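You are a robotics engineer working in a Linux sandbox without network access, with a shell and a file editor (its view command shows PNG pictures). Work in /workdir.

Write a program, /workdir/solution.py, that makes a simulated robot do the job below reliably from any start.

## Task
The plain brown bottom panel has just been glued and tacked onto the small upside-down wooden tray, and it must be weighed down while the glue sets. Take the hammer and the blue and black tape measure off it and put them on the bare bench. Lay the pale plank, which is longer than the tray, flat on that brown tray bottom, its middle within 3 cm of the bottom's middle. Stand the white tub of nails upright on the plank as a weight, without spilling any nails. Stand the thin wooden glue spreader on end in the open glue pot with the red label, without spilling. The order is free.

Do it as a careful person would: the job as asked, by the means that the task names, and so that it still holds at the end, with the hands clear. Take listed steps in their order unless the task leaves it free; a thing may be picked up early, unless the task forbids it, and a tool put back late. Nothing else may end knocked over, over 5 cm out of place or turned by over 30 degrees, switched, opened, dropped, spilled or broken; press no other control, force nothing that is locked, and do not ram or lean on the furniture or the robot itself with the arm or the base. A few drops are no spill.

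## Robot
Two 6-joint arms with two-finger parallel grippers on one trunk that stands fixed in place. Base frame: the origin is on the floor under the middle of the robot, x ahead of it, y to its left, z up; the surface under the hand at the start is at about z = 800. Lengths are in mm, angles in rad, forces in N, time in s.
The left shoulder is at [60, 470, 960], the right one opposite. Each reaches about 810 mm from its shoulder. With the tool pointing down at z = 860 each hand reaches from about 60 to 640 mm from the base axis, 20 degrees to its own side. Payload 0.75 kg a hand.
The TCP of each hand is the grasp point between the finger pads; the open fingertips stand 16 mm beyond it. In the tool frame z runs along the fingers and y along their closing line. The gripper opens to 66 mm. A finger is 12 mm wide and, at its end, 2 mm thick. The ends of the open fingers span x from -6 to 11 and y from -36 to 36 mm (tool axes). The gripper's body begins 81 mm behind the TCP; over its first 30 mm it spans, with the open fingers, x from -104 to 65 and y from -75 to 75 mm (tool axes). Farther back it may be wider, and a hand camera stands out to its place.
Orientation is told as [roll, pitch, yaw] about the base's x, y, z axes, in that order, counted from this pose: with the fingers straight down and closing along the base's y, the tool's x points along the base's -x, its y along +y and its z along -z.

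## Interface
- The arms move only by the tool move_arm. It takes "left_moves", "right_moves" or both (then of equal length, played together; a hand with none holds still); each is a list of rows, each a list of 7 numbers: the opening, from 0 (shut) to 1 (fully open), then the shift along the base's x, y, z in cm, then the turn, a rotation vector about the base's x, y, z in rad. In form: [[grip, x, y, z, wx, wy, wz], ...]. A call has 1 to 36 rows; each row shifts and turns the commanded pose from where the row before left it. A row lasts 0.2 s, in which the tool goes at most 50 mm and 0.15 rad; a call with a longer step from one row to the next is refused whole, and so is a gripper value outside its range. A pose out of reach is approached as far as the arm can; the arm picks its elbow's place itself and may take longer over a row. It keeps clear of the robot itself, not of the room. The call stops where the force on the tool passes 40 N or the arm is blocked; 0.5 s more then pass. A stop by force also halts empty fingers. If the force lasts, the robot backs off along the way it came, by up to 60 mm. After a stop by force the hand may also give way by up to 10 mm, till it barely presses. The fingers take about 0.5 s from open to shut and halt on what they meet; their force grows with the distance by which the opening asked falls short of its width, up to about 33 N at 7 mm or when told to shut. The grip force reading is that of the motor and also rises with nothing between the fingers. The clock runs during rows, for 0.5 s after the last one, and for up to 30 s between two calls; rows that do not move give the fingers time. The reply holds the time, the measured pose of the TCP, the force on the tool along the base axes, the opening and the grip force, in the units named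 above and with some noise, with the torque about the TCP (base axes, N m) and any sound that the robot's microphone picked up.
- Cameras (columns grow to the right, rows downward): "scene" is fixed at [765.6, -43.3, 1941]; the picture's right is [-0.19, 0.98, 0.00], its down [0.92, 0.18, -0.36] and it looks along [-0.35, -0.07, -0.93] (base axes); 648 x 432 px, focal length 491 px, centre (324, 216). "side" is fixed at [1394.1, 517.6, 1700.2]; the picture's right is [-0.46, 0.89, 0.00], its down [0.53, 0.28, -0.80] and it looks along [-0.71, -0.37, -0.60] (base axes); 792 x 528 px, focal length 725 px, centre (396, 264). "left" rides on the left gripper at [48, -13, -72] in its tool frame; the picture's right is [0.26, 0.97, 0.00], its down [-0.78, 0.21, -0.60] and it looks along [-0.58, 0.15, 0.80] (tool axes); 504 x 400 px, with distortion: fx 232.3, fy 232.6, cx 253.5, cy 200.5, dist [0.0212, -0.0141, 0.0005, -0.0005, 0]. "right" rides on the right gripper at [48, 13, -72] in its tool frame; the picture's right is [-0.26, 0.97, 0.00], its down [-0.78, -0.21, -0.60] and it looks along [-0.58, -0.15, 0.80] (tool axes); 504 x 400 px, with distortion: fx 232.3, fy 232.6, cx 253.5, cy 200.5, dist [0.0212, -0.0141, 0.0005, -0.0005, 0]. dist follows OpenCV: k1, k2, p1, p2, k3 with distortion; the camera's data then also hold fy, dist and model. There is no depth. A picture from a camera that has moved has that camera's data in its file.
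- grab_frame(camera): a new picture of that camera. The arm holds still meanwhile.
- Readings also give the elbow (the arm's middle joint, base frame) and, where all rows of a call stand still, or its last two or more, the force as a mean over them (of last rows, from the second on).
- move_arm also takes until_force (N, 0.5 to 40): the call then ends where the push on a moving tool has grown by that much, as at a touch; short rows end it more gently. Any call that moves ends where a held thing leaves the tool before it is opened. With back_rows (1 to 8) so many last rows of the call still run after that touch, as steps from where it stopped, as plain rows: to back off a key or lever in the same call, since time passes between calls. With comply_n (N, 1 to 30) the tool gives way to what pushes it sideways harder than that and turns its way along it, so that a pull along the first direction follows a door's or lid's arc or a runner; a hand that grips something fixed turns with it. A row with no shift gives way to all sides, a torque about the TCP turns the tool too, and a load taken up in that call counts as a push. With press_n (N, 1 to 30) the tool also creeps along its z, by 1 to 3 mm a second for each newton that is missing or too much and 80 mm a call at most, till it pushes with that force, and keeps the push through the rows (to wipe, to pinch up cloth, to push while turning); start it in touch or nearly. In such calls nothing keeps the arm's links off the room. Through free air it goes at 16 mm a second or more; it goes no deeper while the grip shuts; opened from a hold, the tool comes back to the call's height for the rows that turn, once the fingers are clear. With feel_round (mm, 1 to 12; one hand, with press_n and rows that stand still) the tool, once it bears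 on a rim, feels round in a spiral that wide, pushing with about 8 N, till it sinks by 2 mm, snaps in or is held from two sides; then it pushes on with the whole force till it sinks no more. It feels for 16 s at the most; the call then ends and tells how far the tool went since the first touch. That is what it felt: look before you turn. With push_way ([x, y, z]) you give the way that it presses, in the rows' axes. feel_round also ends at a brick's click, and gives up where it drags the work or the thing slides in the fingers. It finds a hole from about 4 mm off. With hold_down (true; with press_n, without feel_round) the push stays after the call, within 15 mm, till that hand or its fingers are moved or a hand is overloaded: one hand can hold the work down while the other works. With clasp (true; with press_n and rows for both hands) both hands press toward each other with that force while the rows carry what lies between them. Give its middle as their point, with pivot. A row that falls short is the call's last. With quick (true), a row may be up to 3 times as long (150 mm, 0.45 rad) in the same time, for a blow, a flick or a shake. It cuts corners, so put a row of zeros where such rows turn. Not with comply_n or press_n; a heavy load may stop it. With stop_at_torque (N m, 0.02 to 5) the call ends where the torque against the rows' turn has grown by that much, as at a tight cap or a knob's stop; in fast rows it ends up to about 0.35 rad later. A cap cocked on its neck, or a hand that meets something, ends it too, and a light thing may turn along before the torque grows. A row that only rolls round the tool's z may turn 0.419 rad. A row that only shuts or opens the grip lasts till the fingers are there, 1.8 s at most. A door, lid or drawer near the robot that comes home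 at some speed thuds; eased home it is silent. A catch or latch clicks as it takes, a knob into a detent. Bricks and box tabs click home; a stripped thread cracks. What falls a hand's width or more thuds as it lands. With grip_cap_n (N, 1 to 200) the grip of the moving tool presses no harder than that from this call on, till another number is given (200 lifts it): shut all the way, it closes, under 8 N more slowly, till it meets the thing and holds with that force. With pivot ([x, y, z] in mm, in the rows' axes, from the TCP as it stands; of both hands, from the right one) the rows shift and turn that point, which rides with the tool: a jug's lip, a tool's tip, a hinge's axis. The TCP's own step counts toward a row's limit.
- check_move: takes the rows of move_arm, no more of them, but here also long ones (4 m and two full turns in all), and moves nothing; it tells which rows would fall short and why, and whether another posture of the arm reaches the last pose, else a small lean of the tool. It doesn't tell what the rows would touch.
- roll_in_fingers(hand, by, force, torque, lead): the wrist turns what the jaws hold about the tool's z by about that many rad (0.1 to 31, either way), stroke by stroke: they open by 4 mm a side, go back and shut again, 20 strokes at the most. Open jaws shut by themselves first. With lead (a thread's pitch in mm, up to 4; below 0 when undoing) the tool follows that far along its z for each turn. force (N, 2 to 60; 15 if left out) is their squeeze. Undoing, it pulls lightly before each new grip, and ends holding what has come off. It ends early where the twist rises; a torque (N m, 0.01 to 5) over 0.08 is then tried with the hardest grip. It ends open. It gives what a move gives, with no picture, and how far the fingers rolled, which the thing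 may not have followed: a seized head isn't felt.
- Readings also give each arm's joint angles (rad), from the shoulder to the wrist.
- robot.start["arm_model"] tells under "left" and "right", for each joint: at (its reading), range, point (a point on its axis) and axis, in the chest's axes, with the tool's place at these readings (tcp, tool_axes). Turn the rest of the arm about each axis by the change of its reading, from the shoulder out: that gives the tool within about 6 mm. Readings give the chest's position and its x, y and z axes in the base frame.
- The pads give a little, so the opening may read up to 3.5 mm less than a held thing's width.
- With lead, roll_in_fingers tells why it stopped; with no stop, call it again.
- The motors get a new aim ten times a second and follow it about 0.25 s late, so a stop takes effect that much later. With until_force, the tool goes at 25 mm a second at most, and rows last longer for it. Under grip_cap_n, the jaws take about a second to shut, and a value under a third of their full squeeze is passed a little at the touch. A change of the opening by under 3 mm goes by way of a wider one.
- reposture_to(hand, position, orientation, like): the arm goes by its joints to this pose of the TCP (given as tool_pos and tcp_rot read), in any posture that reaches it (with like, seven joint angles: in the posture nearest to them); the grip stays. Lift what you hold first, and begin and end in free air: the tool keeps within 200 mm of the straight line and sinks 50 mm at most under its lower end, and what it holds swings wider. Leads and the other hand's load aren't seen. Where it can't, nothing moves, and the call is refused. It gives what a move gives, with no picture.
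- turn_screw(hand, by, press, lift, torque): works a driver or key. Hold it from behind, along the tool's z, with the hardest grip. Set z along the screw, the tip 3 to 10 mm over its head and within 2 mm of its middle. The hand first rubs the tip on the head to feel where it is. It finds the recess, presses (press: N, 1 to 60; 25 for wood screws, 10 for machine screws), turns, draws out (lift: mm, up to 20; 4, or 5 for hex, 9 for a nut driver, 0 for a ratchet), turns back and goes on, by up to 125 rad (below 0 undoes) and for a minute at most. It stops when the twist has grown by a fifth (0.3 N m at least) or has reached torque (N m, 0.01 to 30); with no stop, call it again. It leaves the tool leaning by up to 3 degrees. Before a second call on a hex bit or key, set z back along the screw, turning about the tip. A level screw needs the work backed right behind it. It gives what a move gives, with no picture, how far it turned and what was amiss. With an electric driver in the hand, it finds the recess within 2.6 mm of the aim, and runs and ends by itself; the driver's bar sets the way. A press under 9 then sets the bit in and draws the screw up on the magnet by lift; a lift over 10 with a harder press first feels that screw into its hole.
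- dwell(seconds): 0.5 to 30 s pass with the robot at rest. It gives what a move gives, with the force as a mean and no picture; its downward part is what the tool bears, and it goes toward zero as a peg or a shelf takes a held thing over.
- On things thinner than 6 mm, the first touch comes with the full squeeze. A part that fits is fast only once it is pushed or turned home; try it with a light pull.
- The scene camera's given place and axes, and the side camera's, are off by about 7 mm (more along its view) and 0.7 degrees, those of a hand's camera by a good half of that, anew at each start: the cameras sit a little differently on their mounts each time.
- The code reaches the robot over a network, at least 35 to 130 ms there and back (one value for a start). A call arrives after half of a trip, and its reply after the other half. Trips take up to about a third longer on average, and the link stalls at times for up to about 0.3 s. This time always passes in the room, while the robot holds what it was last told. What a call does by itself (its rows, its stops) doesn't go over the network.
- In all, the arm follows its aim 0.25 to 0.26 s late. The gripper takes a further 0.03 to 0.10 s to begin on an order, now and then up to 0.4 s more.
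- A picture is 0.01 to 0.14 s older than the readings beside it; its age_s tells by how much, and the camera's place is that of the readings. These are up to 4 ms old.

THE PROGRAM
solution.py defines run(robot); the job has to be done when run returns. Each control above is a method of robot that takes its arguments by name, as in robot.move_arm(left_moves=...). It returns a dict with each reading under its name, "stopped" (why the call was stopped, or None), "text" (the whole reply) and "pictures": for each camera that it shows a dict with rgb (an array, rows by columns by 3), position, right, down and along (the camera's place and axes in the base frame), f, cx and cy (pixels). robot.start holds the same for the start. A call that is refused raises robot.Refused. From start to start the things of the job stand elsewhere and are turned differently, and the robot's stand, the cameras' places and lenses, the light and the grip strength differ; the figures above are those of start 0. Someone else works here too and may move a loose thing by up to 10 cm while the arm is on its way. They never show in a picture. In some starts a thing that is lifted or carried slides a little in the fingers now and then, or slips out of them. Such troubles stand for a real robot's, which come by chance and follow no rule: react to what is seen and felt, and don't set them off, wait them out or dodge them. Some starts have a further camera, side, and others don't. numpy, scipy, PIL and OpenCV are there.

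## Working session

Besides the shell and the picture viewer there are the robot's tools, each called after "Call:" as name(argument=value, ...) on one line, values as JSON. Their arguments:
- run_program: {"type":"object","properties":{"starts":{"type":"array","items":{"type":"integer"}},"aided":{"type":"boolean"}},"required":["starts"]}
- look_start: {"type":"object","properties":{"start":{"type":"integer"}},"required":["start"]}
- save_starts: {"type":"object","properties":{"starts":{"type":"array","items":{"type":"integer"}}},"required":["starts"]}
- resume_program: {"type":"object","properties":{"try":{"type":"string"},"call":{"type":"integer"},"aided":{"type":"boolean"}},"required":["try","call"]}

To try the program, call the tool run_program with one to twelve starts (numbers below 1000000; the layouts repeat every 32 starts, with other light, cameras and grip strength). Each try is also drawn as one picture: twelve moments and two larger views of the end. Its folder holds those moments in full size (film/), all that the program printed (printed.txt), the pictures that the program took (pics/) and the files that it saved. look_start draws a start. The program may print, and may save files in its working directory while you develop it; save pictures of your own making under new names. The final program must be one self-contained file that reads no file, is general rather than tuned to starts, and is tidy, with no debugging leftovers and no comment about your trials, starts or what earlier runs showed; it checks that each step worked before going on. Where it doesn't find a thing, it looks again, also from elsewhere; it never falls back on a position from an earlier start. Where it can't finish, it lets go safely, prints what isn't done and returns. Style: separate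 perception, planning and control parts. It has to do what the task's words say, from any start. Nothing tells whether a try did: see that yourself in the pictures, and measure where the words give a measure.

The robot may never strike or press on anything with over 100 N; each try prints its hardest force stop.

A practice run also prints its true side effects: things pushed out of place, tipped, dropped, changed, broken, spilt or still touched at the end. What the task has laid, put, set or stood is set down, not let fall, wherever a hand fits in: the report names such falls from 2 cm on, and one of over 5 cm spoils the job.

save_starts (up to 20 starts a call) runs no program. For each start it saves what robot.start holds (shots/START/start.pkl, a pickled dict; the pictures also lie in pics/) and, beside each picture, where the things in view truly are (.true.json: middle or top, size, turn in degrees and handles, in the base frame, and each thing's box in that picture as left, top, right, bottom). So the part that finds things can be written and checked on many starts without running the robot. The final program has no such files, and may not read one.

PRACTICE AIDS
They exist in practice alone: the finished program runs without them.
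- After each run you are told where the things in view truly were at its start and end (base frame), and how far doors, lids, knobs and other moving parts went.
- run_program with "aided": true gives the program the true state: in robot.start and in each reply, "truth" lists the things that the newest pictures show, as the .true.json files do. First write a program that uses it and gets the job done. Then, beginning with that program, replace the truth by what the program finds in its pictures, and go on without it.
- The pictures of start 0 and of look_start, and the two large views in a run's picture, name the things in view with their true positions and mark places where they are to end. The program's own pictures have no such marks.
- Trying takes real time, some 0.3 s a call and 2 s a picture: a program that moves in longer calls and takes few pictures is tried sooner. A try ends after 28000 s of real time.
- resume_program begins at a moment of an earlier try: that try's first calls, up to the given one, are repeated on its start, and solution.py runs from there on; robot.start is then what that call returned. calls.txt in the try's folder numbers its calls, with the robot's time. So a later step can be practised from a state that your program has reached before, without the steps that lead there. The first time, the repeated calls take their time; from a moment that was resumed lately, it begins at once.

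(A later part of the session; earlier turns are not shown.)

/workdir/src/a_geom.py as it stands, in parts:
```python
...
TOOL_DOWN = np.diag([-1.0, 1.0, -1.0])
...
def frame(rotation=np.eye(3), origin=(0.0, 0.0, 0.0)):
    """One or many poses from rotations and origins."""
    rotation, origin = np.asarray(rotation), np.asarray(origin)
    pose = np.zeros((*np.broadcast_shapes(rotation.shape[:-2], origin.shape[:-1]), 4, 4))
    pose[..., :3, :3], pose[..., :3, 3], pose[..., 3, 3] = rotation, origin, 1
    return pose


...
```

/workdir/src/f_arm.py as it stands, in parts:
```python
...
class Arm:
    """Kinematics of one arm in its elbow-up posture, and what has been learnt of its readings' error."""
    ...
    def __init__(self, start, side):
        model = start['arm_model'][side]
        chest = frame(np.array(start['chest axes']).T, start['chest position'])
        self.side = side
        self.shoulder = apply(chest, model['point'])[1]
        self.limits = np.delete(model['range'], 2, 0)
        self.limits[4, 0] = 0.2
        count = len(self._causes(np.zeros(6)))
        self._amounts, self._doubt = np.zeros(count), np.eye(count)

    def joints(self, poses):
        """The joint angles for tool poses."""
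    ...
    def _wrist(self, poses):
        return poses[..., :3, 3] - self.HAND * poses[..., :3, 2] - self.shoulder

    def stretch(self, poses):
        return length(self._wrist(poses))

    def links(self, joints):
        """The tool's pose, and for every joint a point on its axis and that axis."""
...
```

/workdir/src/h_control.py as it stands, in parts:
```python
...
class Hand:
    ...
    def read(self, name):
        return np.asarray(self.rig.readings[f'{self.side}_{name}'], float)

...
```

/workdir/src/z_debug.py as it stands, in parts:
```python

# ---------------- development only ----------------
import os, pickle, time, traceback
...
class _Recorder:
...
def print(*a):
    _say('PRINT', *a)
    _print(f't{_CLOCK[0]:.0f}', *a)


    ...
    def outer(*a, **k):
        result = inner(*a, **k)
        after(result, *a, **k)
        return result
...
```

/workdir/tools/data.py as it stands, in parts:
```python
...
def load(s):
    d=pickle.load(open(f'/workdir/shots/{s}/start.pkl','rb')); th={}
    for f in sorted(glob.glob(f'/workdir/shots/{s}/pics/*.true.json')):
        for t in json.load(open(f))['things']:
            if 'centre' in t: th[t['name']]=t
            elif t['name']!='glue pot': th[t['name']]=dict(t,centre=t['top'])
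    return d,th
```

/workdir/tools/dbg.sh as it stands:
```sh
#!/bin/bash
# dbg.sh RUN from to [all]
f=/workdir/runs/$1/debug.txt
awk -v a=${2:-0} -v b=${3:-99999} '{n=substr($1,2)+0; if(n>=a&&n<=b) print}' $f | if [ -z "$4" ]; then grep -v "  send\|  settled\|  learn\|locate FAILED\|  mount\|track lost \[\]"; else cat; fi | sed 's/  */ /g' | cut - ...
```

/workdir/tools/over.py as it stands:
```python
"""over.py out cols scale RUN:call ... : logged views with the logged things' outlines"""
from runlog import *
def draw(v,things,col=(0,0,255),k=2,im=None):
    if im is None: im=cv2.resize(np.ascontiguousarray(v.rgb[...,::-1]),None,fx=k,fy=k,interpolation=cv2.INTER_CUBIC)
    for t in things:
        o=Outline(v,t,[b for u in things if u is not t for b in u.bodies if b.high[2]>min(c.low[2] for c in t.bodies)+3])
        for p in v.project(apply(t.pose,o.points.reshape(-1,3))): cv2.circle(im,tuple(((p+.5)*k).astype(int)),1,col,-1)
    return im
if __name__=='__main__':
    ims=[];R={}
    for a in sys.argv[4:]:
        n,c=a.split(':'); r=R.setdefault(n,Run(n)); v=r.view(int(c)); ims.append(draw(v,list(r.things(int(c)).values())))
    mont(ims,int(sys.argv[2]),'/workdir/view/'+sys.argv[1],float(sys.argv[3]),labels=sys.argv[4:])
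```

```bash
cd /workdir/tools && export OMP_NUM_THREADS=1 && python3 over.py a.png 3 0.6 017_start90:160 017_start90:164 017_start90:169 017_start90:186 017_start90:191 017_start90:196; W=200 ./dbg.sh 017_start90 158 200 all | grep "learn\|locate\|mount\|send" | head -60
```

```text
[159 t315] send l 27 [ 379. -555.4 -157.2 22.5 -22.2 -24.8] -> [518.7 209.7 972.4] F [-12.6 13.1 -0.6] open 66.0
[160 t315] learn l [ 0.4 -2.8 9.1 3.6 -1.2 -1.4] left over [ 0.3 -0.2 0.2 -0. 0. 0. ]
[162 t318] send l 5 [ 0.7 -0.2 -89.4 -1.4 -0.5 -0. ] -> [521.3 202.7 886.8] F [ 0.6 -2.3 5. ] open 66.0
[163 t319] send l 1 [-0.5 4.5 -4.5 0.3 0.7 0.6] -> [520.9 207.2 881.8] F [-1.1 0.3 5.1] open 66.0
[164 t319] learn l [ 1.2 -4.2 7.7 3.5 -1.3 -2.1] left over [ 0.1 -0.1 0.1 0. -0.1 0. ]
[166 t322] send l 2 [0. 0. 0. 0. 0. 0.] -> [521. 207.4 879.9] F [-1.4 0.7 4.3] open 26.0
[167 t323] send l 2 [ 9.8 7.2 -9.5 0. 0. 0.2] -> [527.1 214.8 871.5] F [-14.2 9.1 5.8] open 25.8
[168 t324] send l 1 [ 3.8 -0.1 -1.2 -0.3 -0.2 -0.3] -> [531.2 215.6 871.2] F [-14.3 9. 6.6] open 25.8
[169 t324] learn l [ 0.9 -3.7 6.8 3.6 -1.2 -2.1] left over [-0.1 0.1 -0.3 0.1 -0. 0. ]
[171 t326] send l 5 [ 13. 6.7 -17.4 0. 0. 0.1] -> [544.8 220.8 857.1] F [-12.3 8.3 5.6] open 25.7
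[172 t327] send l 2 [ 4.9 5. -11.2 0.1 0.3 0.4] -> [553.1 220.7 855.6] F [-9.3 6.4 8.2] open 25.8
[173 t328] send l 2 [ 0.1 6.9 -14.2 0.5 1.2 0.4] -> [555.7 221. 854.5] F [-14. 2.4 23.9] open 26.1
[174 t329] send l 2 [ -2.5 6.6 -13.1 1.1 1.5 0.2] -> [556. 221.4 853.8] F [-20.9 4.4 30.9] open 26.2
[175 t330] send l 2 [0. 0. 0. 0. 0. 0.] -> [556.3 221.6 853.6] F [-15.3 0. 30.8] open 26.1
[176 t333] send l 11 [ 0.5 -0.9 80.8 -0.1 -0. -0.5] -> [545.9 244.6 867.9] F [-0.6 0.3 -8.8] open 26.1
[177 t335] send l 8 [ 10.7 -22.2 44.9 -4.2 -6.7 -1.2] -> [558.4 223. 910.7] F [ 2.9 -2. -7.9] open 26.1
[178 t341] send l 28 [-414.7 540.3 209.6 -23.6 23. 24.9] -> [ 137.4 769.7 1143.8] F [ 4.3 13.7 7.6] open 26.1
[179 t343] send l 5 [ -7.1 0.2 -23.8 2.2 2.8 -2.2] -> [ 128.5 768.4 1120.5] F [ 2.7 15.5 8.9] open 26.1
[181 t354] send l 26 [ 364.1 -552.7 -150. 23.8 -22.5 -25.1] -> [502.3 209.3 974.5] F [-11.9 11.4 0.7] open 66.3
[182 t354] learn l [ 0.4 -2.4 9.3 3.6 -1.2 -1.4] left over [ 0.1 0.1 0.1 -0. 0.1 -0. ]
[184 t357] send l 5 [ 2.9 1. -90.1 -2.4 -0.5 0. ] -> [505.3 204.7 886.5] F [ 1.6 -2.4 5.2] open 66.3
[185 t358] send l 1 [ 0.5 4.7 -4.1 0.5 0.9 0.3] -> [506.6 209.1 880.9] F [-1.5 0.6 4.7] open 66.3
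[186 t358] learn l [ 0.6 -4. 7. 3.6 -1.3 -2.2] left over [-0.1 -0.1 -0.2 0.1 -0.1 -0. ]
[188 t364] send l 2 [0. 0. 0. 0. 0. 0.] -> [505.9 209.7 879.3] F [-5.5 3.8 2.7] open 26.1
[189 t364] send l 2 [ 9.3 6.8 -8.9 0.2 0. -0.2] -> [513.9 218.8 870. ] F [-12.7 9.6 2.8] open 26.1
[190 t365] send l 1 [ 1.4 -2.2 0.2 -0.2 -0.4 -0. ] -> [516.2 217. 869.1] F [-10.6 11.1 2.1] open 26.1
[191 t365] learn l [ 0.7 -4. 7.7 3.3 -1.3 -2.4] left over [-0.3 -0.1 0.5 -0.2 -0.1 -0.1]
[193 t367] send l 5 [ 11.9 7.4 -16. -0.2 -0.4 0.2] -> [527. 223.6 853.2] F [-12.5 10.2 4.1] open 26.1
[194 t368] send l 2 [ 7.2 3.9 -7.4 -0.4 0. 0.1] -> [534.1 228. 846.6] F [-12.9 9.4 4.1] open 26.1
[195 t369] send l 1 [ 3.5 1.7 -5.4 0.2 -0. -0. ] -> [537.4 230. 840.8] F [-13.1 8.6 4.1] open 26.1
[196 t369] locate FAILED
[198 t371] send l 2 [0. 0. 0. 0. 0. 0.] -> [538.7 229.2 841.7] F [-6.8 4.4 5.1] open 3.2
[199 t373] send l 7 [ 0.3 -0.5 44.6 -0.1 -0. -0.3] -> [534.6 233.3 858.1] F [ 0.6 -0.2 -12.3] open 3.2
[200 t374] send l 2 [ 4.2 -3.8 7.5 -1.7 -2.2 0.2] -> [539.5 229.4 865.7] F [ 4.6 -4.9 -9.5] open 3.2
```

View /workdir/view/a.png

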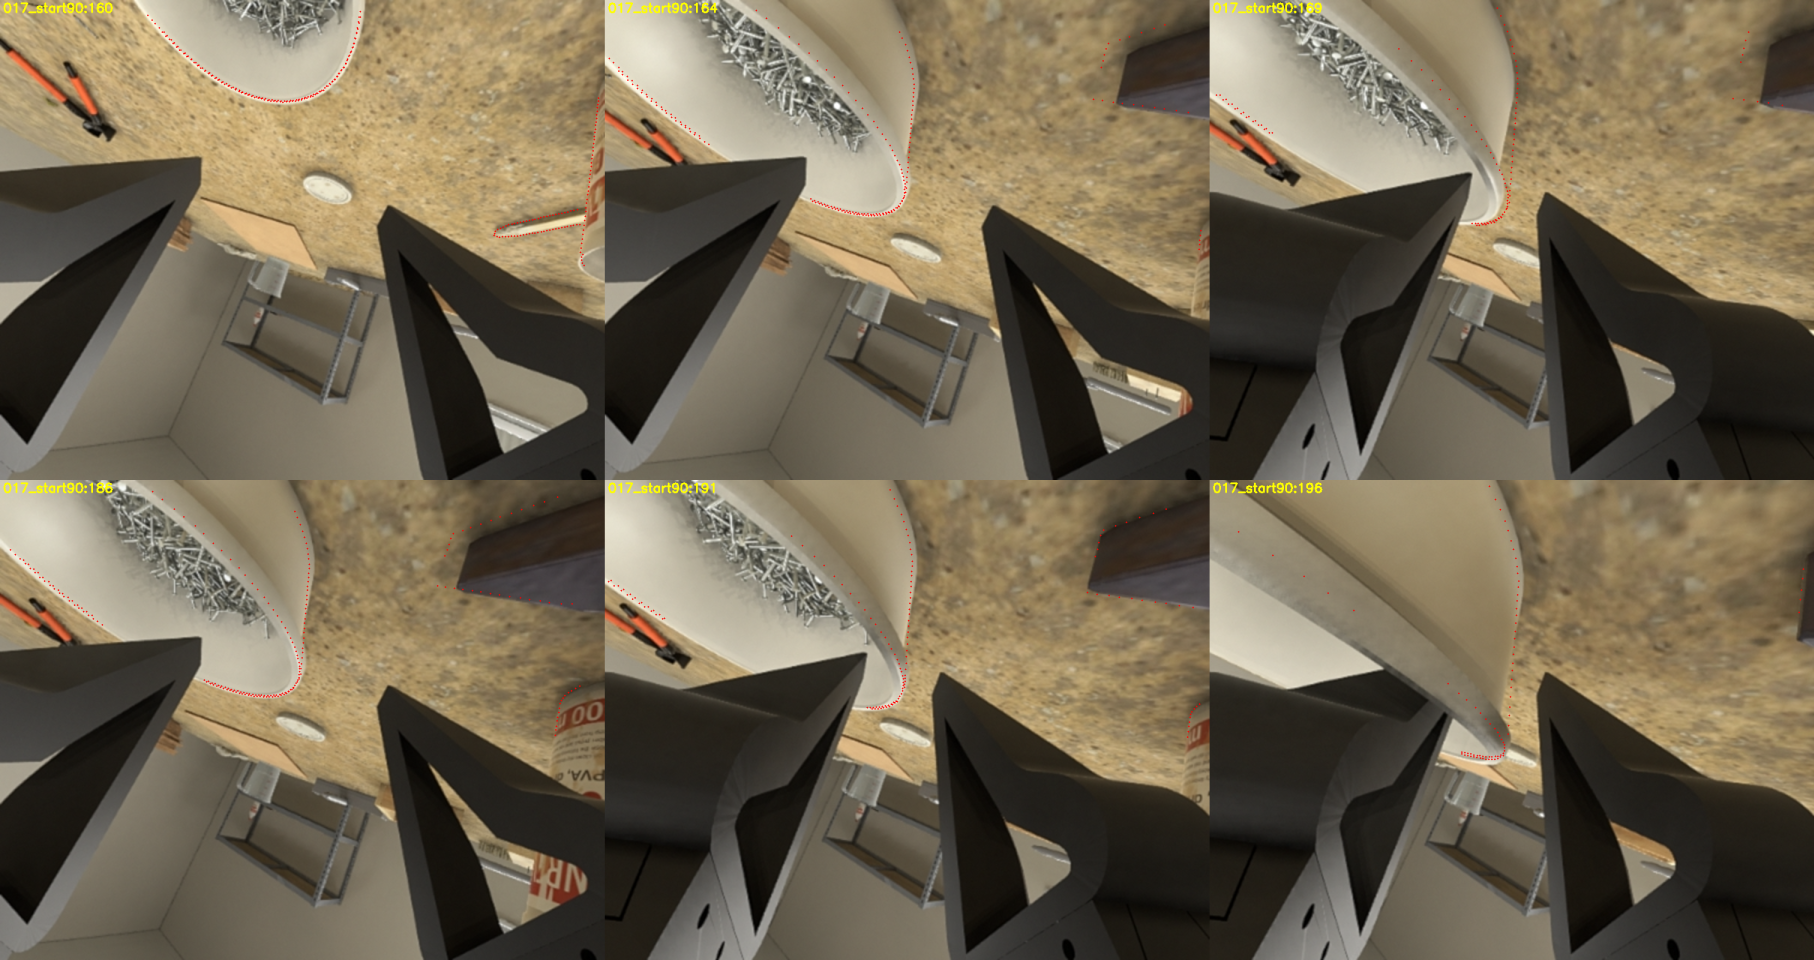

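```bash
cd /workdir && cp solution.py /tmp/solution_017.py && cat > solution.py <<'E'
import numpy as np
def run(robot):
    r=robot.start
    def show(tag,r): print(tag,r['right_tool_pos'],np.round(r['right_tcp_rot'],3),r['right_contact_force'],np.round(r['right_joint angles'],3),r.get('stopped'))
    show('start',r)
    p=np.array(r['right_tool_pos'])+(-50,-55,35)
    try:
        r=robot.reposture_to(hand='right',position=[float(x) for x in p],orientation=list(r['right_tcp_rot']),like=list(r['right_joint angles']))
        show('rep',r); print(r['text'][:300]); print(r['time_s'])
    except robot.Refused as e: print('refused',e)
    for t in r.get('truth',[]):
        if t['name']=='hammer': print(t)
E
sed -n 74,82p runs/017_start97/calls.txt | cut -c1-150
```

```text
74 180.9 s grab_frame
75 182.9 s move_arm
76 185.5 s move_arm
77 186.9 s move_arm
78 187.0 s grab_frame
79 187.2 s grab_frame
80 190.0 s move_arm
81 194.5 s move_arm
82 194.6 s grab_frame
```

Call:
resume_program(try="017_start97", call=80, aided=true)

```text
start 97: the program ran to its end; ended at 191 s after 1 calls; force stops 2, the hardest at 40 N; side effects: hammer is still touched; picture: runs/018_start97/film.png
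truly, at the start (base frame, mm): tape measure middle [535.0, -100.0, 885.0], turned 90.0 degrees; concrete bench top [930.0, 10.0, 800.0], turned 90.0 degrees; hammer middle [611.0, -88.0, 863.0], turned 90.0 degrees; plank middle [319.0, -13.0, 810.0], turned 90.0 degrees; tray bottom middle [585.0, -40.0, 849.0], turned 90.0 degrees; nail tub middle [622.0, 215.0, 827.0], turned 73.0 degrees; glue spreader middle [420.0, 425.0, 805.0], turned 144.0 degrees; sanding block middle [310.0, -620.0, 815.0], turned 98.0 degrees; tray frame middle [480.0, -685.0, 823.0], turned 94.0 degrees; glue pot middle [418.0, 250.0, 858.0], turned 18.0 degrees; long slat middle [445.0, -960.0, 806.0], turned 88.0 degrees; short slat middle [300.0, -1000.0, 806.0], turned 86.0 degrees; dry leaf middle [655.0, -622.0, 803.0], turned 33.0 degrees; short slat middle [370.0, -1005.0, 806.0], turned 93.0 degrees; long slat middle [520.0, -965.0, 806.0], turned 92.0 degrees; dry leaf middle [692.0, -558.0, 805.0], turned -61.0 degrees
truly, at the end (base frame, mm): tape measure middle [514.0, -278.0, 833.0], turned 91.0 degrees; concrete bench top [930.0, 10.0, 800.0], turned 90.0 degrees; hammer middle [619.0, -89.0, 882.0], turned 100.0 degrees; plank middle [319.0, -13.0, 810.0], turned 90.0 degrees; tray bottom middle [585.0, -40.0, 849.0], turned 90.0 degrees; nail tub middle [622.0, 215.0, 827.0], turned 73.0 degrees; glue spreader middle [420.0, 425.0, 805.0], turned 144.0 degrees; nail middle [517.0, -41.0, 840.0], turned 90.0 degrees; tray frame middle [585.0, -40.0, 823.0], turned 90.0 degrees; nail middle [516.0, 53.0, 842.0], turned 90.0 degrees; glue pot middle [418.0, 250.0, 858.0], turned 18.0 degrees; timber block middle [350.0, 750.0, 822.0], turned 95.0 degrees; glue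 pot lid middle [650.0, 400.0, 805.0], turned 90.0 degrees; dry leaf middle [619.0, -430.0, 805.0], turned 26.0 degrees
start [574.4, -4.4, 890.1] [-0.054 -0.796  0.192] [-2.5, -4.4, -11.1] [ 0.878  1.012  0.     0.688 -0.668  0.923  0.979] None
rep [567.1, -11.2, 882.0] [-0.059 -0.777  0.185] [-19.2, -23.4, -3.4] [ 0.88   0.977  0.     0.775 -0.679  0.902  1.016] stopped (right hand): the force on the tool passed its limit at 40 N (the readings are from after the stop); the commanded pose is now the measured one
time_s: 191.1
left_tool_pos: [138.0, 769.9, 1122.1]
left_tcp_rot: [0.018, 0.017, 1.148]
left_contact_force: [-0.1, -1.4, 0.3]
left_torque: [0.0, 0.02, 0.0]
left_opening: 66.1
left_grasp_force: 0.0
left_joint angles: [-1.302, -0.136, 0.0, 1.518, -0.021, 1.775, -0.159]
left_elbow: [66.1, 486.6, 1264.6
191.1
{'name': 'hammer', 'centre': [619.0, -89.0, 883.0], 'size': [219.0, 95.0, 23.0], 'yaw': 101.0, 'tilt': 2, 'foot_top_z': [867.0, 899.0]}
```

```bash
cd /workdir && python3 - <<'E'
s=open('/tmp/solution_017.py').read()
s=s[:s.index('# ---------------- development only')]
import pickle
L,S=pickle.load(open('runs/017_start97/log.pkl','rb'))
am=L[0][2]['arm_model']
s+='''
AM=%r
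def run(robot):
    st=dict(robot.start); st['arm_model']=AM
    arm=Arm(st,'right')
    R=[st]
    def reading(): return frame(Rotation.from_euler('xyz', R[0]['right_tcp_rot']).as_matrix() @ TOOL_DOWN, R[0]['right_tool_pos'])
    def show(tag):
        r=R[0]; h=[t for t in r.get('truth',[]) if t['name']=='hammer']
        print(tag,r['right_tool_pos'],r['right_contact_force'],np.round(r['right_joint angles'],3)[[1,3]],round(arm.stretch(reading())),r.get('stopped'),h and (h[0]['foot_top_z'],h[0]['tilt']))
    def go(ds,de,n):
        p=reading(); q=arm.joints(p)
        poses=arm.links(q+np.outer(np.linspace(0,1,n+1),(0,ds,de,0,-ds-de,0)))[0]
        w=arm._wrist(poses)
        rows=[[0.0,*map(float,d/10),0.,0.,0.] for d in np.diff(w,axis=0)]
        R[0]=robot.move_arm(right_moves=rows); show((ds,de))
    show('start')
    go(-0.27,0,16)
    go(0.045,0,4)
    go(0.0,0.25,12)
    R[0]=robot.move_arm(right_moves=[[0.0,-.45,-.55,0.,0.,0.,0.]]*4); show('in')
    R[0]=robot.move_arm(right_moves=[[0.0,-.45,-.55,0.,0.,0.,0.]]*4); show('in')
    R[0]=robot.move_arm(right_moves=[[0.0,-.45,-.55,0.,0.,0.,0.]]*4); show('in')
''' % am
open('solution.py','w').write(s)
E
```

```text
(no output)
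```

Call:
resume_program(try="017_start97", call=75, aided=true)

```text
start 97: the program ran to its end; ended at 194 s after 6 calls; force stops 2, the hardest at 40 N; side effects: bottom is still touched; hammer is still touched; picture: runs/019_start97/film.png
truly, at the start (base frame, mm): tape measure middle [535.0, -100.0, 885.0], turned 90.0 degrees; concrete bench top [930.0, 10.0, 800.0], turned 90.0 degrees; hammer middle [611.0, -88.0, 863.0], turned 90.0 degrees; plank middle [319.0, -13.0, 810.0], turned 90.0 degrees; tray bottom middle [585.0, -40.0, 849.0], turned 90.0 degrees; nail tub middle [622.0, 215.0, 827.0], turned 73.0 degrees; glue spreader middle [420.0, 425.0, 805.0], turned 144.0 degrees; sanding block middle [310.0, -620.0, 815.0], turned 98.0 degrees; tray frame middle [480.0, -685.0, 823.0], turned 94.0 degrees; glue pot middle [418.0, 250.0, 858.0], turned 18.0 degrees; long slat middle [445.0, -960.0, 806.0], turned 88.0 degrees; short slat middle [300.0, -1000.0, 806.0], turned 86.0 degrees; dry leaf middle [655.0, -622.0, 803.0], turned 33.0 degrees; short slat middle [370.0, -1005.0, 806.0], turned 93.0 degrees; long slat middle [520.0, -965.0, 806.0], turned 92.0 degrees; dry leaf middle [692.0, -558.0, 805.0], turned -61.0 degrees
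truly, at the end (base frame, mm): tape measure middle [514.0, -278.0, 833.0], turned 91.0 degrees; concrete bench top [930.0, 10.0, 800.0], turned 90.0 degrees; hammer middle [576.0, -147.0, 863.0], turned 102.0 degrees; plank middle [319.0, -13.0, 810.0], turned 90.0 degrees; tray bottom middle [585.0, -40.0, 849.0], turned 90.0 degrees; nail tub middle [622.0, 215.0, 827.0], turned 73.0 degrees; glue spreader middle [420.0, 425.0, 805.0], turned 144.0 degrees; tray frame middle [585.0, -40.0, 823.0], turned 90.0 degrees; nail middle [516.0, 53.0, 842.0], turned 90.0 degrees; glue pot middle [418.0, 250.0, 858.0], turned 18.0 degrees; timber block middle [350.0, 750.0, 822.0], turned 95.0 degrees; dry leaf middle [619.0, -430.0, 805.0], turned 26.0 degrees; dry leaf middle [671.0, -441.0, 802.0], turned 25.0 degrees; pencil middle [750.0, -400.0, 805.0], turned 90.0 degrees; dry seed middle [852.0, -345.0, 805.0], turned 100.0 degrees
start [577.9, -3.9, 866.7] [-8.6, -8.7, 3.5] [1.004 0.824] 576 None ([851.0, 875.0], 0)
(-0.27, 0) [570.0, -12.6, 870.0] [3.8, 5.3, 0.3] [0.986 0.81 ] 578 stopped in row 9 (right hand): the force on the tool passed its limit at 40 N (the readings are from after the stop); the commanded pose is now the measured one ([850.0, 888.0], 4)
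(0.045, 0) [573.8, -9.3, 866.8] [-7.7, -6.8, 9.7] [0.998 0.81 ] 578 None ([852.0, 881.0], 2)
(0.0, 0.25) [575.5, -10.1, 866.3] [-9.5, -12.7, -0.9] [0.949 0.955] 563 stopped in row 11 (right hand): the force on the tool passed its limit at 40 N (the readings are from after the stop); the commanded pose is now the measured one ([851.0, 875.0], 0)
in [559.7, -29.7, 867.1] [14.1, 16.7, -1.8] [0.848 1.157] 537 None ([852.0, 875.0], 0)
in [542.0, -51.6, 868.0] [12.2, 16.0, -1.4] [0.752 1.344] 509 None ([852.0, 875.0], 0)
in [524.2, -74.0, 868.7] [12.5, 16.0, -2.9] [0.667 1.504] 481 None ([852.0, 875.0], 0)
```

```bash
cd /workdir && cp /tmp/solution_017.py solution.py && python3 - <<'E'
import re,glob,numpy as np
for f in sorted(glob.glob('runs/01[57]_*/debug.txt')):
    lines=open(f).read().split('\n')
    rows=[]
    for i,l in enumerate(lines):
        m=re.match(r'\[(\d+) t\d+\]\s+send (\w) (\d+) \[(.*?)\] -> \[(.*?)\] F \[(.*?)\] open',l)
        if m: rows.append((int(m[1]),int(m[3]),np.array(m[4].split(),float),np.array(m[5].split(),float),np.array(m[6].split(),float),i))
    low=[int(re.match(r'\[(\d+)',l)[1]) for l in lines if 'LOWERED' in l]
    free=[r for r in rows if not any(0<=c-r[0]<=4 for c in low)]
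    top=sorted(free,key=lambda r:-r[4][2])[:5]
    ends=[[r for r in rows if r[0]==c-1][0][4][2] for c in low]
    print(f[5:16],'top free',[(r[0],r[4][2],int(r[3][2])) for r in top],'at borne',ends)
E
```

```text
015_start57 top free [(31, np.float64(11.4), 893), (143, np.float64(10.8), 1120), (194, np.float64(10.8), 1122), (2, np.float64(10.6), 1118), (97, np.float64(10.3), 1124)] at borne [np.float64(28.9), np.float64(8.8), np.float64(15.4), np.float64(12.1), np.float64(10.6), np.float64(13.6)]
015_start58 top free [(291, np.float64(11.1), 817), (6, np.float64(10.4), 1120), (186, np.float64(10.3), 1119), (145, np.float64(10.0), 1125), (103, np.float64(9.9), 1126)] at borne [np.float64(10.5), np.float64(11.7), np.float64(21.0), np.float64(11.9), np.float64(10.7), np.float64(0.6), np.float64(17.8)]
015_start65 top free [(148, np.float64(9.6), 1120), (233, np.float64(9.6), 1125), (2, np.float64(9.1), 1118), (4, np.float64(8.8), 1115), (5, np.float64(8.8), 1120)] at borne [np.float64(10.5), np.float64(13.8), np.float64(12.6), np.float64(6.6), np.float64(12.3), np.float64(3.5), np.float64(9.5)]
015_start68 top free [(98, np.float64(10.8), 823), (148, np.float64(10.4), 1120), (6, np.float64(9.9), 1119), (65, np.float64(9.9), 1124), (3, np.float64(9.2), 1120)] at borne [np.float64(12.0), np.float64(20.8), np.float64(10.3), np.float64(11.0), np.float64(18.8)]
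015_start71 top free [(142, np.float64(10.5), 1120), (187, np.float64(10.4), 1122), (229, np.float64(10.3), 1121), (98, np.float64(9.9), 1124), (57, np.float64(9.8), 1121)] at borne [np.float64(11.8), np.float64(13.5), np.float64(12.7), np.float64(13.3), np.float64(8.5), np.float64(14.8)]
015_start72 top free [(153, np.float64(12.1), 1122), (103, np.float64(11.5), 1125), (60, np.float64(10.8), 1125), (197, np.float64(10.7), 1121), (285, np.float64(10.2), 1121)] at borne [np.float64(18.6), np.float64(16.4), np.float64(13.2), np.float64(9.8), np.float64(14.7), np.float64(8.7), np.float64(13.7)]
015_start75 top free [(211, np.float64(9.2), 1083), (190, np.float64(8.8), 1121), (60, np.float64(8.6), 1122), (92, np.float64(8.5), 824), (2, np.float64(8.2), 1117)] at borne [np.float64(0.4), np.float64(14.2), np.float64(8.7), np.float64(12.1), np.float64(13.6)]
015_start76 top free [(261, np.float64(10.4), 1124), (140, np.float64(9.8), 1122), (2, np.float64(9.7), 1118), (221, np.float64(9.7), 1120), (58, np.float64(9.3), 1120)] at borne [np.float64(16.3), np.float64(17.8), np.float64(5.4), np.float64(10.2), np.float64(12.6), np.float64(11.0)]
015_start77 top free [(123, np.float64(10.8), 1125), (65, np.float64(10.5), 1123), (174, np.float64(10.4), 1117), (6, np.float64(10.3), 1119), (256, np.float64(10.3), 1120)] at borne [np.float64(14.4), np.float64(25.6), np.float64(1.4), np.float64(7.2), np.float64(12.4), np.float64(8.1)]
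015_start78 top free [(2, np.float64(9.6), 1119), (126, np.float64(9.4), 1124), (216, np.float64(9.3), 1120), (272, np.float64(9.3), 818), (175, np.float64(9.1), 1122)] at borne [np.float64(15.2), np.float64(14.7), np.float64(12.4), np.float64(11.8), np.float64(12.2), np.float64(12.6)]
017_start79 top free [(260, np.float64(11.0), 1083), (153, np.float64(10.9), 1122), (5, np.float64(10.4), 1117), (57, np.float64(10.1), 1125), (236, np.float64(9.6), 1121)] at borne [np.float64(12.4), np.float64(12.7), np.float64(11.6), np.float64(12.4), np.float64(12.9), np.float64(10.5)]
017_start80 top free [(58, np.float64(10.5), 1124), (225, np.float64(10.5), 1120), (2, np.float64(9.6), 1117), (99, np.float64(9.6), 1125), (183, np.float64(9.4), 1121)] at borne [np.float64(13.1), np.float64(11.5), np.float64(22.9), np.float64(12.8), np.float64(13.5), np.float64(15.0)]
017_start82 top free [(35, np.float64(14.0), 895), (218, np.float64(11.2), 1122), (2, np.float64(10.4), 1115), (5, np.float64(10.4), 1119), (57, np.float64(9.5), 1120)] at borne [np.float64(14.4), np.float64(16.0), np.float64(11.8), np.float64(5.5), np.float64(8.9), np.float64(12.9)]
017_start83 top free [(4, np.float64(9.5), 1119), (303, np.float64(9.5), 1124), (174, np.float64(8.9), 1136), (245, np.float64(8.8), 1121), (83, np.float64(8.6), 1121)] at borne [np.float64(21.0), np.float64(11.2), np.float64(15.9), np.float64(9.6), np.float64(8.6)]
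017_start84 top free [(99, np.float64(10.6), 1125), (140, np.float64(10.4), 1119), (59, np.float64(10.1), 1122), (179, np.float64(10.1), 1119), (139, np.float64(9.9), 1147)] at borne [np.float64(15.7), np.float64(15.3), np.float64(11.5), np.float64(5.8), np.float64(18.2)]
017_start85 top free [(46, np.float64(31.4), 867), (57, np.float64(26.3), 867), (45, np.float64(19.1), 867), (56, np.float64(13.4), 867), (43, np.float64(13.0), 867)] at borne [np.float64(32.2), np.float64(9.8), np.float64(28.1), np.float64(11.3), np.float64(11.2), np.float64(15.5)]
017_start90 top free [(174, np.float64(30.9), 853), (175, np.float64(30.8), 853), (173, np.float64(23.9), 854), (7, np.float64(10.2), 1120), (157, np.float64(9.8), 1121)] at borne [np.float64(9.6), np.float64(8.6), np.float64(11.8), np.float64(7.8), np.float64(10.6), np.float64(14.0)]
017_start97 top free [(252, np.float64(9.8), 1116), (207, np.float64(9.4), 1121), (55, np.float64(9.1), 1124), (2, np.float64(8.7), 1117), (4, np.float64(8.7), 1117)] at borne [np.float64(11.5), np.float64(17.0), np.float64(7.7), np.float64(0.7), np.float64(11.8)]
```

```bash
cd /workdir && python3 - <<'E'
import pickle
def tr(run,name,a,b,side):
    L,S=pickle.load(open(f'runs/{run}/log.pkl','rb'))
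    last=None
    for i in range(a,b):
        for t in L[i][2].get('truth',[]):
            if t['name']==name:
                k=(t.get('centre'),t.get('tilt'),t.get('yaw'),t.get('foot_top_z'))
                if k!=last: print(run,i,L[i][0],k,L[i][2].get(side+'_tool_pos'),L[i][2].get(side+'_opening'))
                last=k
tr('017_start85','tape measure',30,66,'right')
tr('017_start82','tape measure',30,56,'right')
E
for r in 80 82 83 84 79; do echo == $r; grep "PLAN\|TAKEN\|PRINT\|swung\|change" runs/017_start$r/debug.txt | sed 's/array//g; s/  */ /g' | cut -c1-150; done
```

```text
017_start85 30 move_arm ([460.0, -80.0, 885.0], 1, 90.0, [852.0, 919.0]) [460.5, -94.0, 900.8] 58.2
017_start85 35 move_arm ([459.0, -80.0, 886.0], 1, 90.0, [852.0, 919.0]) [459.8, -92.5, 891.7] 31.7
017_start85 36 move_arm ([458.0, -81.0, 908.0], 3, 90.0, [872.0, 943.0]) [459.1, -93.6, 914.2] 31.7
017_start85 37 move_arm ([418.0, -220.0, 919.0], 1, 90.0, [886.0, 953.0]) [417.8, -231.4, 925.6] 31.7
017_start85 38 move_arm ([415.0, -224.0, 911.0], 1, 90.0, [877.0, 945.0]) [415.3, -234.9, 917.4] 31.7
017_start85 39 move_arm ([418.0, -224.0, 876.0], 2, 90.0, [842.0, 911.0]) [418.1, -234.6, 882.4] 31.7
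017_start85 40 move_arm ([416.0, -223.0, 834.0], 0, 91.0, [800.0, 867.0]) [416.8, -234.2, 869.8] 31.7
017_start85 43 move_arm ([417.0, -223.0, 834.0], 0, 91.0, [800.0, 867.0]) [417.3, -233.9, 869.7] 31.7
017_start85 44 move_arm ([417.0, -223.0, 833.0], 0, 91.0, [800.0, 867.0]) [417.5, -233.9, 869.6] 31.7
017_start85 46 move_arm ([418.0, -222.0, 833.0], 1, 91.0, [800.0, 867.0]) [418.7, -232.5, 869.3] 31.3
017_start85 47 move_arm ([419.0, -220.0, 833.0], 1, 91.0, [800.0, 867.0]) [420.1, -231.1, 868.9] 31.4
017_start85 49 move_arm ([415.0, -222.0, 860.0], 3, 92.0, [825.0, 894.0]) [416.8, -233.5, 895.3] 31.4
017_start85 50 move_arm ([421.0, -221.0, 851.0], 1, 92.0, [817.0, 885.0]) [421.0, -232.0, 886.4] 31.4
017_start85 51 move_arm ([416.0, -224.0, 834.0], 1, 92.0, [800.0, 868.0]) [416.9, -234.3, 869.6] 31.4
017_start85 54 move_arm ([416.0, -224.0, 834.0], 1, 92.0, [800.0, 867.0]) [416.9, -234.6, 869.4] 31.4
017_start85 57 move_arm ([417.0, -223.0, 833.0], 1, 91.0, [800.0, 867.0]) [418.0, -233.6, 869.0] 31.3
017_start85 58 move_arm ([420.0, -220.0, 833.0], 1, 91.0, [800.0, 867.0]) [420.8, -230.6, 867.4] 31.4
017_start85 59 move_arm ([422.0, -220.0, 834.0], 0, 91.0, [800.0, 867.0]) [421.9, -230.2, 867.5] 31.3
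017_start85 60 move_arm ([425.0, -218.0, 833.0], 0, 91.0, [800.0, 867.0]) [424.8, -228.0, 866.6] 31.8
017_start85 62 move_arm ([426.0, -217.0, 833.0], 0, 91.0, [800.0, 867.0]) [425.9, -227.0, 866.5] 31.8
017_start85 64 move_arm ([426.0, -217.0, 833.0], 1, 91.0, [800.0, 867.0]) [422.8, -230.1, 850.5] 57.7
017_start82 30 move_arm ([460.0, -154.0, 885.0], 1, 90.0, [852.0, 919.0]) [462.1, -160.0, 907.0] 58.1
017_start82 35 move_arm ([461.0, -154.0, 885.0], 0, 90.0, [852.0, 919.0]) [462.1, -157.3, 890.4] 31.4
017_start82 36 move_arm ([458.0, -156.0, 905.0], 3, 90.0, [870.0, 941.0]) [459.6, -159.2, 910.3] 31.4
017_start82 37 move_arm ([459.0, -155.0, 927.0], 4, 90.0, [892.0, 963.0]) [461.1, -157.7, 932.5] 31.4
017_start82 38 move_arm ([459.0, -155.0, 939.0], 3, 90.0, [904.0, 974.0]) [461.1, -157.9, 943.8] 31.4
017_start82 39 move_arm ([546.0, -337.0, 956.0], 2, 90.0, [921.0, 991.0]) [545.7, -338.3, 961.4] 31.4
017_start82 40 move_arm ([548.0, -338.0, 934.0], 1, 90.0, [900.0, 968.0]) [547.7, -339.0, 939.4] 31.4
017_start82 41 move_arm ([548.0, -337.0, 862.0], 0, 90.0, [828.0, 896.0]) [547.7, -337.3, 867.7] 31.4
017_start82 44 move_arm ([545.0, -337.0, 856.0], 1, 91.0, [823.0, 890.0]) [544.3, -337.7, 862.2] 31.4
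017_start82 45 move_arm ([546.0, -336.0, 850.0], 0, 91.0, [817.0, 884.0]) [545.2, -336.8, 856.2] 31.4
017_start82 46 move_arm ([545.0, -334.0, 844.0], 0, 90.0, [810.0, 878.0]) [544.4, -334.7, 849.9] 31.4
017_start82 47 move_arm ([546.0, -334.0, 840.0], 0, 90.0, [806.0, 874.0]) [544.6, -334.5, 845.5] 31.4
017_start82 48 move_arm ([546.0, -334.0, 837.0], 0, 90.0, [803.0, 871.0]) [544.9, -334.5, 842.5] 31.4
017_start82 49 move_arm ([546.0, -334.0, 834.0], 0, 90.0, [800.0, 868.0]) [545.2, -334.4, 839.6] 31.4
017_start82 50 move_arm ([546.0, -334.0, 834.0], 0, 90.0, [800.0, 867.0]) [545.3, -334.5, 839.2] 31.4
017_start82 51 move_arm ([546.0, -334.0, 833.0], 0, 90.0, [800.0, 867.0]) [545.4, -334.4, 838.9] 31.4
017_start82 53 move_arm ([546.0, -334.0, 833.0], 1, 90.0, [800.0, 867.0]) [545.1, -333.9, 838.8] 57.8
== 80
[16 t58] PLAN tape measure aside_goal ('right', 2.1, 'tips', ([ 0., 0., 27.]), 'z', ([ 3.4, -0. , -9.4]), 'direct', True)
[36 t117] TAKEN tape measure open 31.4 grip 23.3
[59 t148] PLAN hammer aside_goal ('left', 7.6, 'tips', ([ 0. , -28. , 5.2]), 'z', ([ 0. , 5.6, -8.3]), 'direct', True)
[78 t194] TAKEN hammer open 22.6 grip 22.8
[100 t227] PLAN nail tub aside_goal ('left', 3.4, 'tips', ([-59.5, -15.9, 27. ]), 'z', ([ 2.1, 0.6, -9.8]), 'direct', True)
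[118 t258] TAKEN nail tub open 2.5 grip 22.7
[144 t294] PLAN plank plank_goal ('right', 2.8, 'tips', ([0., 0., 5.]), 'z', ([ 4.7, -0. , -8.8]), 'direct', True)
[162 t323] TAKEN plank open 53.5 grip 22.8
[184 t361] PLAN nail tub tub_goal ('left', 1.1, 'tips', ([-30.8, 53.3, 27. ]), 'z', ([ 4. , -0.1, -9.2]), 'direct', True)
[201 t388] TAKEN nail tub open 3.9 grip 22.7
[226 t434] PLAN glue spreader pot_goal ('left', 1.4, 'tips', ([-42. , 0. , 3.4]), 'z', ([ 1.7, 0. , -9.8]), 'direct', True)
[240 t460] PRINT Setback: not where it was: glue spreader
[246 t471] PLAN glue spreader pot_goal ('left', 1.4, 'tips', ([-42. , 0. , 4.2]), 'z', ([ 3.4, 0. , -9.4]), 'direct', True)
[265 t497] TAKEN glue spreader open 13.6 grip 23.2
[273 t512] swung False
[289 t535] change 0.94
[289 t535] change 0.04
[289 t535] PRINT cpu 159 calls 290
== 82
[17 t49] PLAN tape measure aside_goal ('right', 1.9, 'tips', ([ 0., 0., 27.]), 'z', ([ 1.7, 0. , -9.8]), 'direct', True)
[35 t103] TAKEN tape measure open 31.4 grip 33.3
[58 t134] PLAN hammer aside_goal ('right', 3.8, 'tips', ([26. , 0. , 4.8]), 'z', ([-4.6, 0.9, -8.8]), 'direct', True)
[76 t175] TAKEN hammer open 25.5 grip 33.1
[99 t204] PLAN plank plank_goal ('right', 0.8, 'tips', ([0., 0., 5.]), 'z', ([ 4.7, -0. , -8.8]), 'direct', True)
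[118 t233] TAKEN plank open 53.4 grip 32.7
[122 t242] PRINT Setback: the plank slipped out of the fingers
[138 t289] PLAN plank plank_goal ('right', 0.6, 'tips', ([0., 0., 5.]), 'z', ([ 4.7, 0. , -8.8]), 'direct', True)
[157 t316] TAKEN plank open 53.6 grip 33.0
[179 t346] PLAN nail tub tub_goal ('left', 3.1, 'tips', ([-53.3, 30.8, 27. ]), 'z', ([-1.8, -6.4, -7.5]), 'direct', True)
[195 t372] TAKEN nail tub open 3.9 grip 33.2
[219 t412] PLAN nail tub tub_goal ('right', 0.0, 'tips', ([-53.3, -30.8, 27. ]), 'z', ([ 1.9, 1.1, -9.8]), 'direct', True)
[237 t440] TAKEN nail tub open 3.3 grip 33.6
[258 t468] PLAN glue spreader pot_goal ('left', 2.6, 'tips', ([-42. , 0. , 2.5]), 'z', ([ 0., 0., -10.]), 'direct', True)
[277 t491] TAKEN glue spreader open 13.1 grip 33.4
[284 t505] swung False
[298 t525] change 0.79
[298 t525] change 0.05
[298 t525] PRINT cpu 163 calls 299
== 83
[18 t59] PLAN tape measure aside_goal ('right', 1.9, 'tips', ([ 0., 0., 27.]), 'z', ([ 0., 0., -10.]), 'direct', True)
[35 t111] TAKEN tape measure open 31.7 grip 33.0
[57 t139] PLAN hammer aside_goal ('right', 3.1, 'tips', ([26. , 0. , 3.4]), 'z', ([-1.7, 0. , -9.8]), 'direct', True)
[75 t187] TAKEN hammer open 24.6 grip 32.9
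[77 t192] PRINT Setback: the hammer slipped out of the fingers
[96 t240] PLAN hammer aside_goal ('right', 2.7, 'tips', ([26. , 0. , 2.5]), 'z', ([ 0., 0., -10.]), 'direct', True)
[115 t292] TAKEN hammer open 24.6 grip 33.0
[135 t324] PLAN plank plank_goal ('right', 2.9, 'tips', ([0. , 0. , 7.1]), 'z', ([-0. , -1.4, -9.9]), 'direct', True)
[155 t356] TAKEN plank open 55.1 grip 32.6
[176 t386] PLAN nail tub tub_goal ('right', 2.6, 'tips', ([-59.5, 15.9, 27. ]), 'z', ([ 3.1, 4. , -8.6]), 'direct', True)
[196 t427] TAKEN nail tub open 4.2 grip 32.8
[218 t463] PLAN glue spreader pot_goal ('left', 0.7, 'tips', ([-42., 0., 5.]), 'z', ([ 5. , 0. , -8.7]), 'direct', True)
[238 t492] TAKEN glue spreader open 13.4 grip 33.1
[241 t499] PRINT Setback: the glue spreader slipped out of the fingers
[256 t541] PLAN glue spreader pot_goal ('left', 0.7, 'tips', ([-42., 0., 5.]), 'z', ([ 5. , 0. , -8.7]), 'direct', True)
[277 t567] TAKEN glue spreader open 13.4 grip 32.6
[287 t591] swung False
[304 t620] change 0.78
[304 t620] change 0.14
[304 t620] PRINT cpu 180 calls 305
== 84
[20 t62] PLAN tape measure aside_goal ('right', 2.2, 'tips', ([ 0., 0., 27.]), 'z', ([ 1.7, -0. , -9.8]), 'direct', True)
[39 t118] TAKEN tape measure open 31.6 grip 33.2
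[60 t148] PLAN hammer aside_goal ('right', 4.2, 'tips', ([26. , 0. , 4.8]), 'z', ([-4.6, 0.9, -8.8]), 'direct', True)
[80 t198] TAKEN hammer open 25.0 grip 33.3
[100 t226] PLAN plank plank_goal ('right', 1.6, 'tips', ([0., 0., 5.]), 'z', ([ 4.7, -0. , -8.8]), 'direct', True)
[119 t257] TAKEN plank open 53.2 grip 32.7
[141 t291] PLAN nail tub tub_goal ('left', 2.3, 'tips', ([-59.5, 15.9, 27. ]), 'z', ([-0. , -6.6, -7.5]), 'direct', True)
[158 t317] TAKEN nail tub open 3.3 grip 32.4
[180 t353] PLAN glue spreader pot_goal ('left', 2.8, 'tips', ([-42. , 0. , 2.5]), 'z', ([ 0., 0., -10.]), 'direct', True)
[199 t379] TAKEN glue spreader open 13.4 grip 32.4
[207 t393] swung False
[221 t413] change 0.91
[221 t413] change 0.14
[221 t413] PRINT cpu 134 calls 222
== 79
[18 t54] PLAN tape measure aside_goal ('right', 2.0, 'tips', ([ 0., 0., 27.]), 'z', ([ 1.7, 0. , -9.8]), 'direct', True)
[36 t114] TAKEN tape measure open 32.0 grip 21.2
[58 t144] PLAN hammer aside_goal ('right', 8.5, 'tips', ([ 0. , -28. , 4.8]), 'z', ([ 0. , 4.7, -8.8]), 'direct', True)
[79 t202] TAKEN hammer open 22.4 grip 20.4
[99 t232] PLAN plank plank_goal ('right', 5.8, 'tips', ([ 0. , 0. , 11.3]), 'z', ([-4.7, 1.8, -8.7]), 'direct', True)
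[119 t284] TAKEN plank open 55.5 grip 20.8
[154 t350] PLAN nail tub tub_goal ('left', 1.5, 'tips', ([-59.5, 15.9, 27. ]), 'z', ([ 1.6, -2.2, -9.6]), 'direct', False)
[172 t396] TAKEN nail tub open 3.5 grip 20.9
[198 t437] PLAN nail tub tub_goal ('right', 0.2, 'tips', ([ -0. , -61.6, 27. ]), 'z', ([ 0. , 2.2, -9.8]), 'direct', True)
[215 t466] TAKEN nail tub open 3.4 grip 20.8
[237 t500] PLAN glue spreader pot_goal ('left', 0.6, 'tips', ([-42., 0., 5.]), 'z', ([ 5. , 0. , -8.7]), 'direct', True)
[256 t529] TAKEN glue spreader open 13.5 grip 20.9
[265 t550] swung False
[282 t574] change 0.86
[282 t574] change 0.09
[282 t574] PRINT cpu 181 calls 283
```

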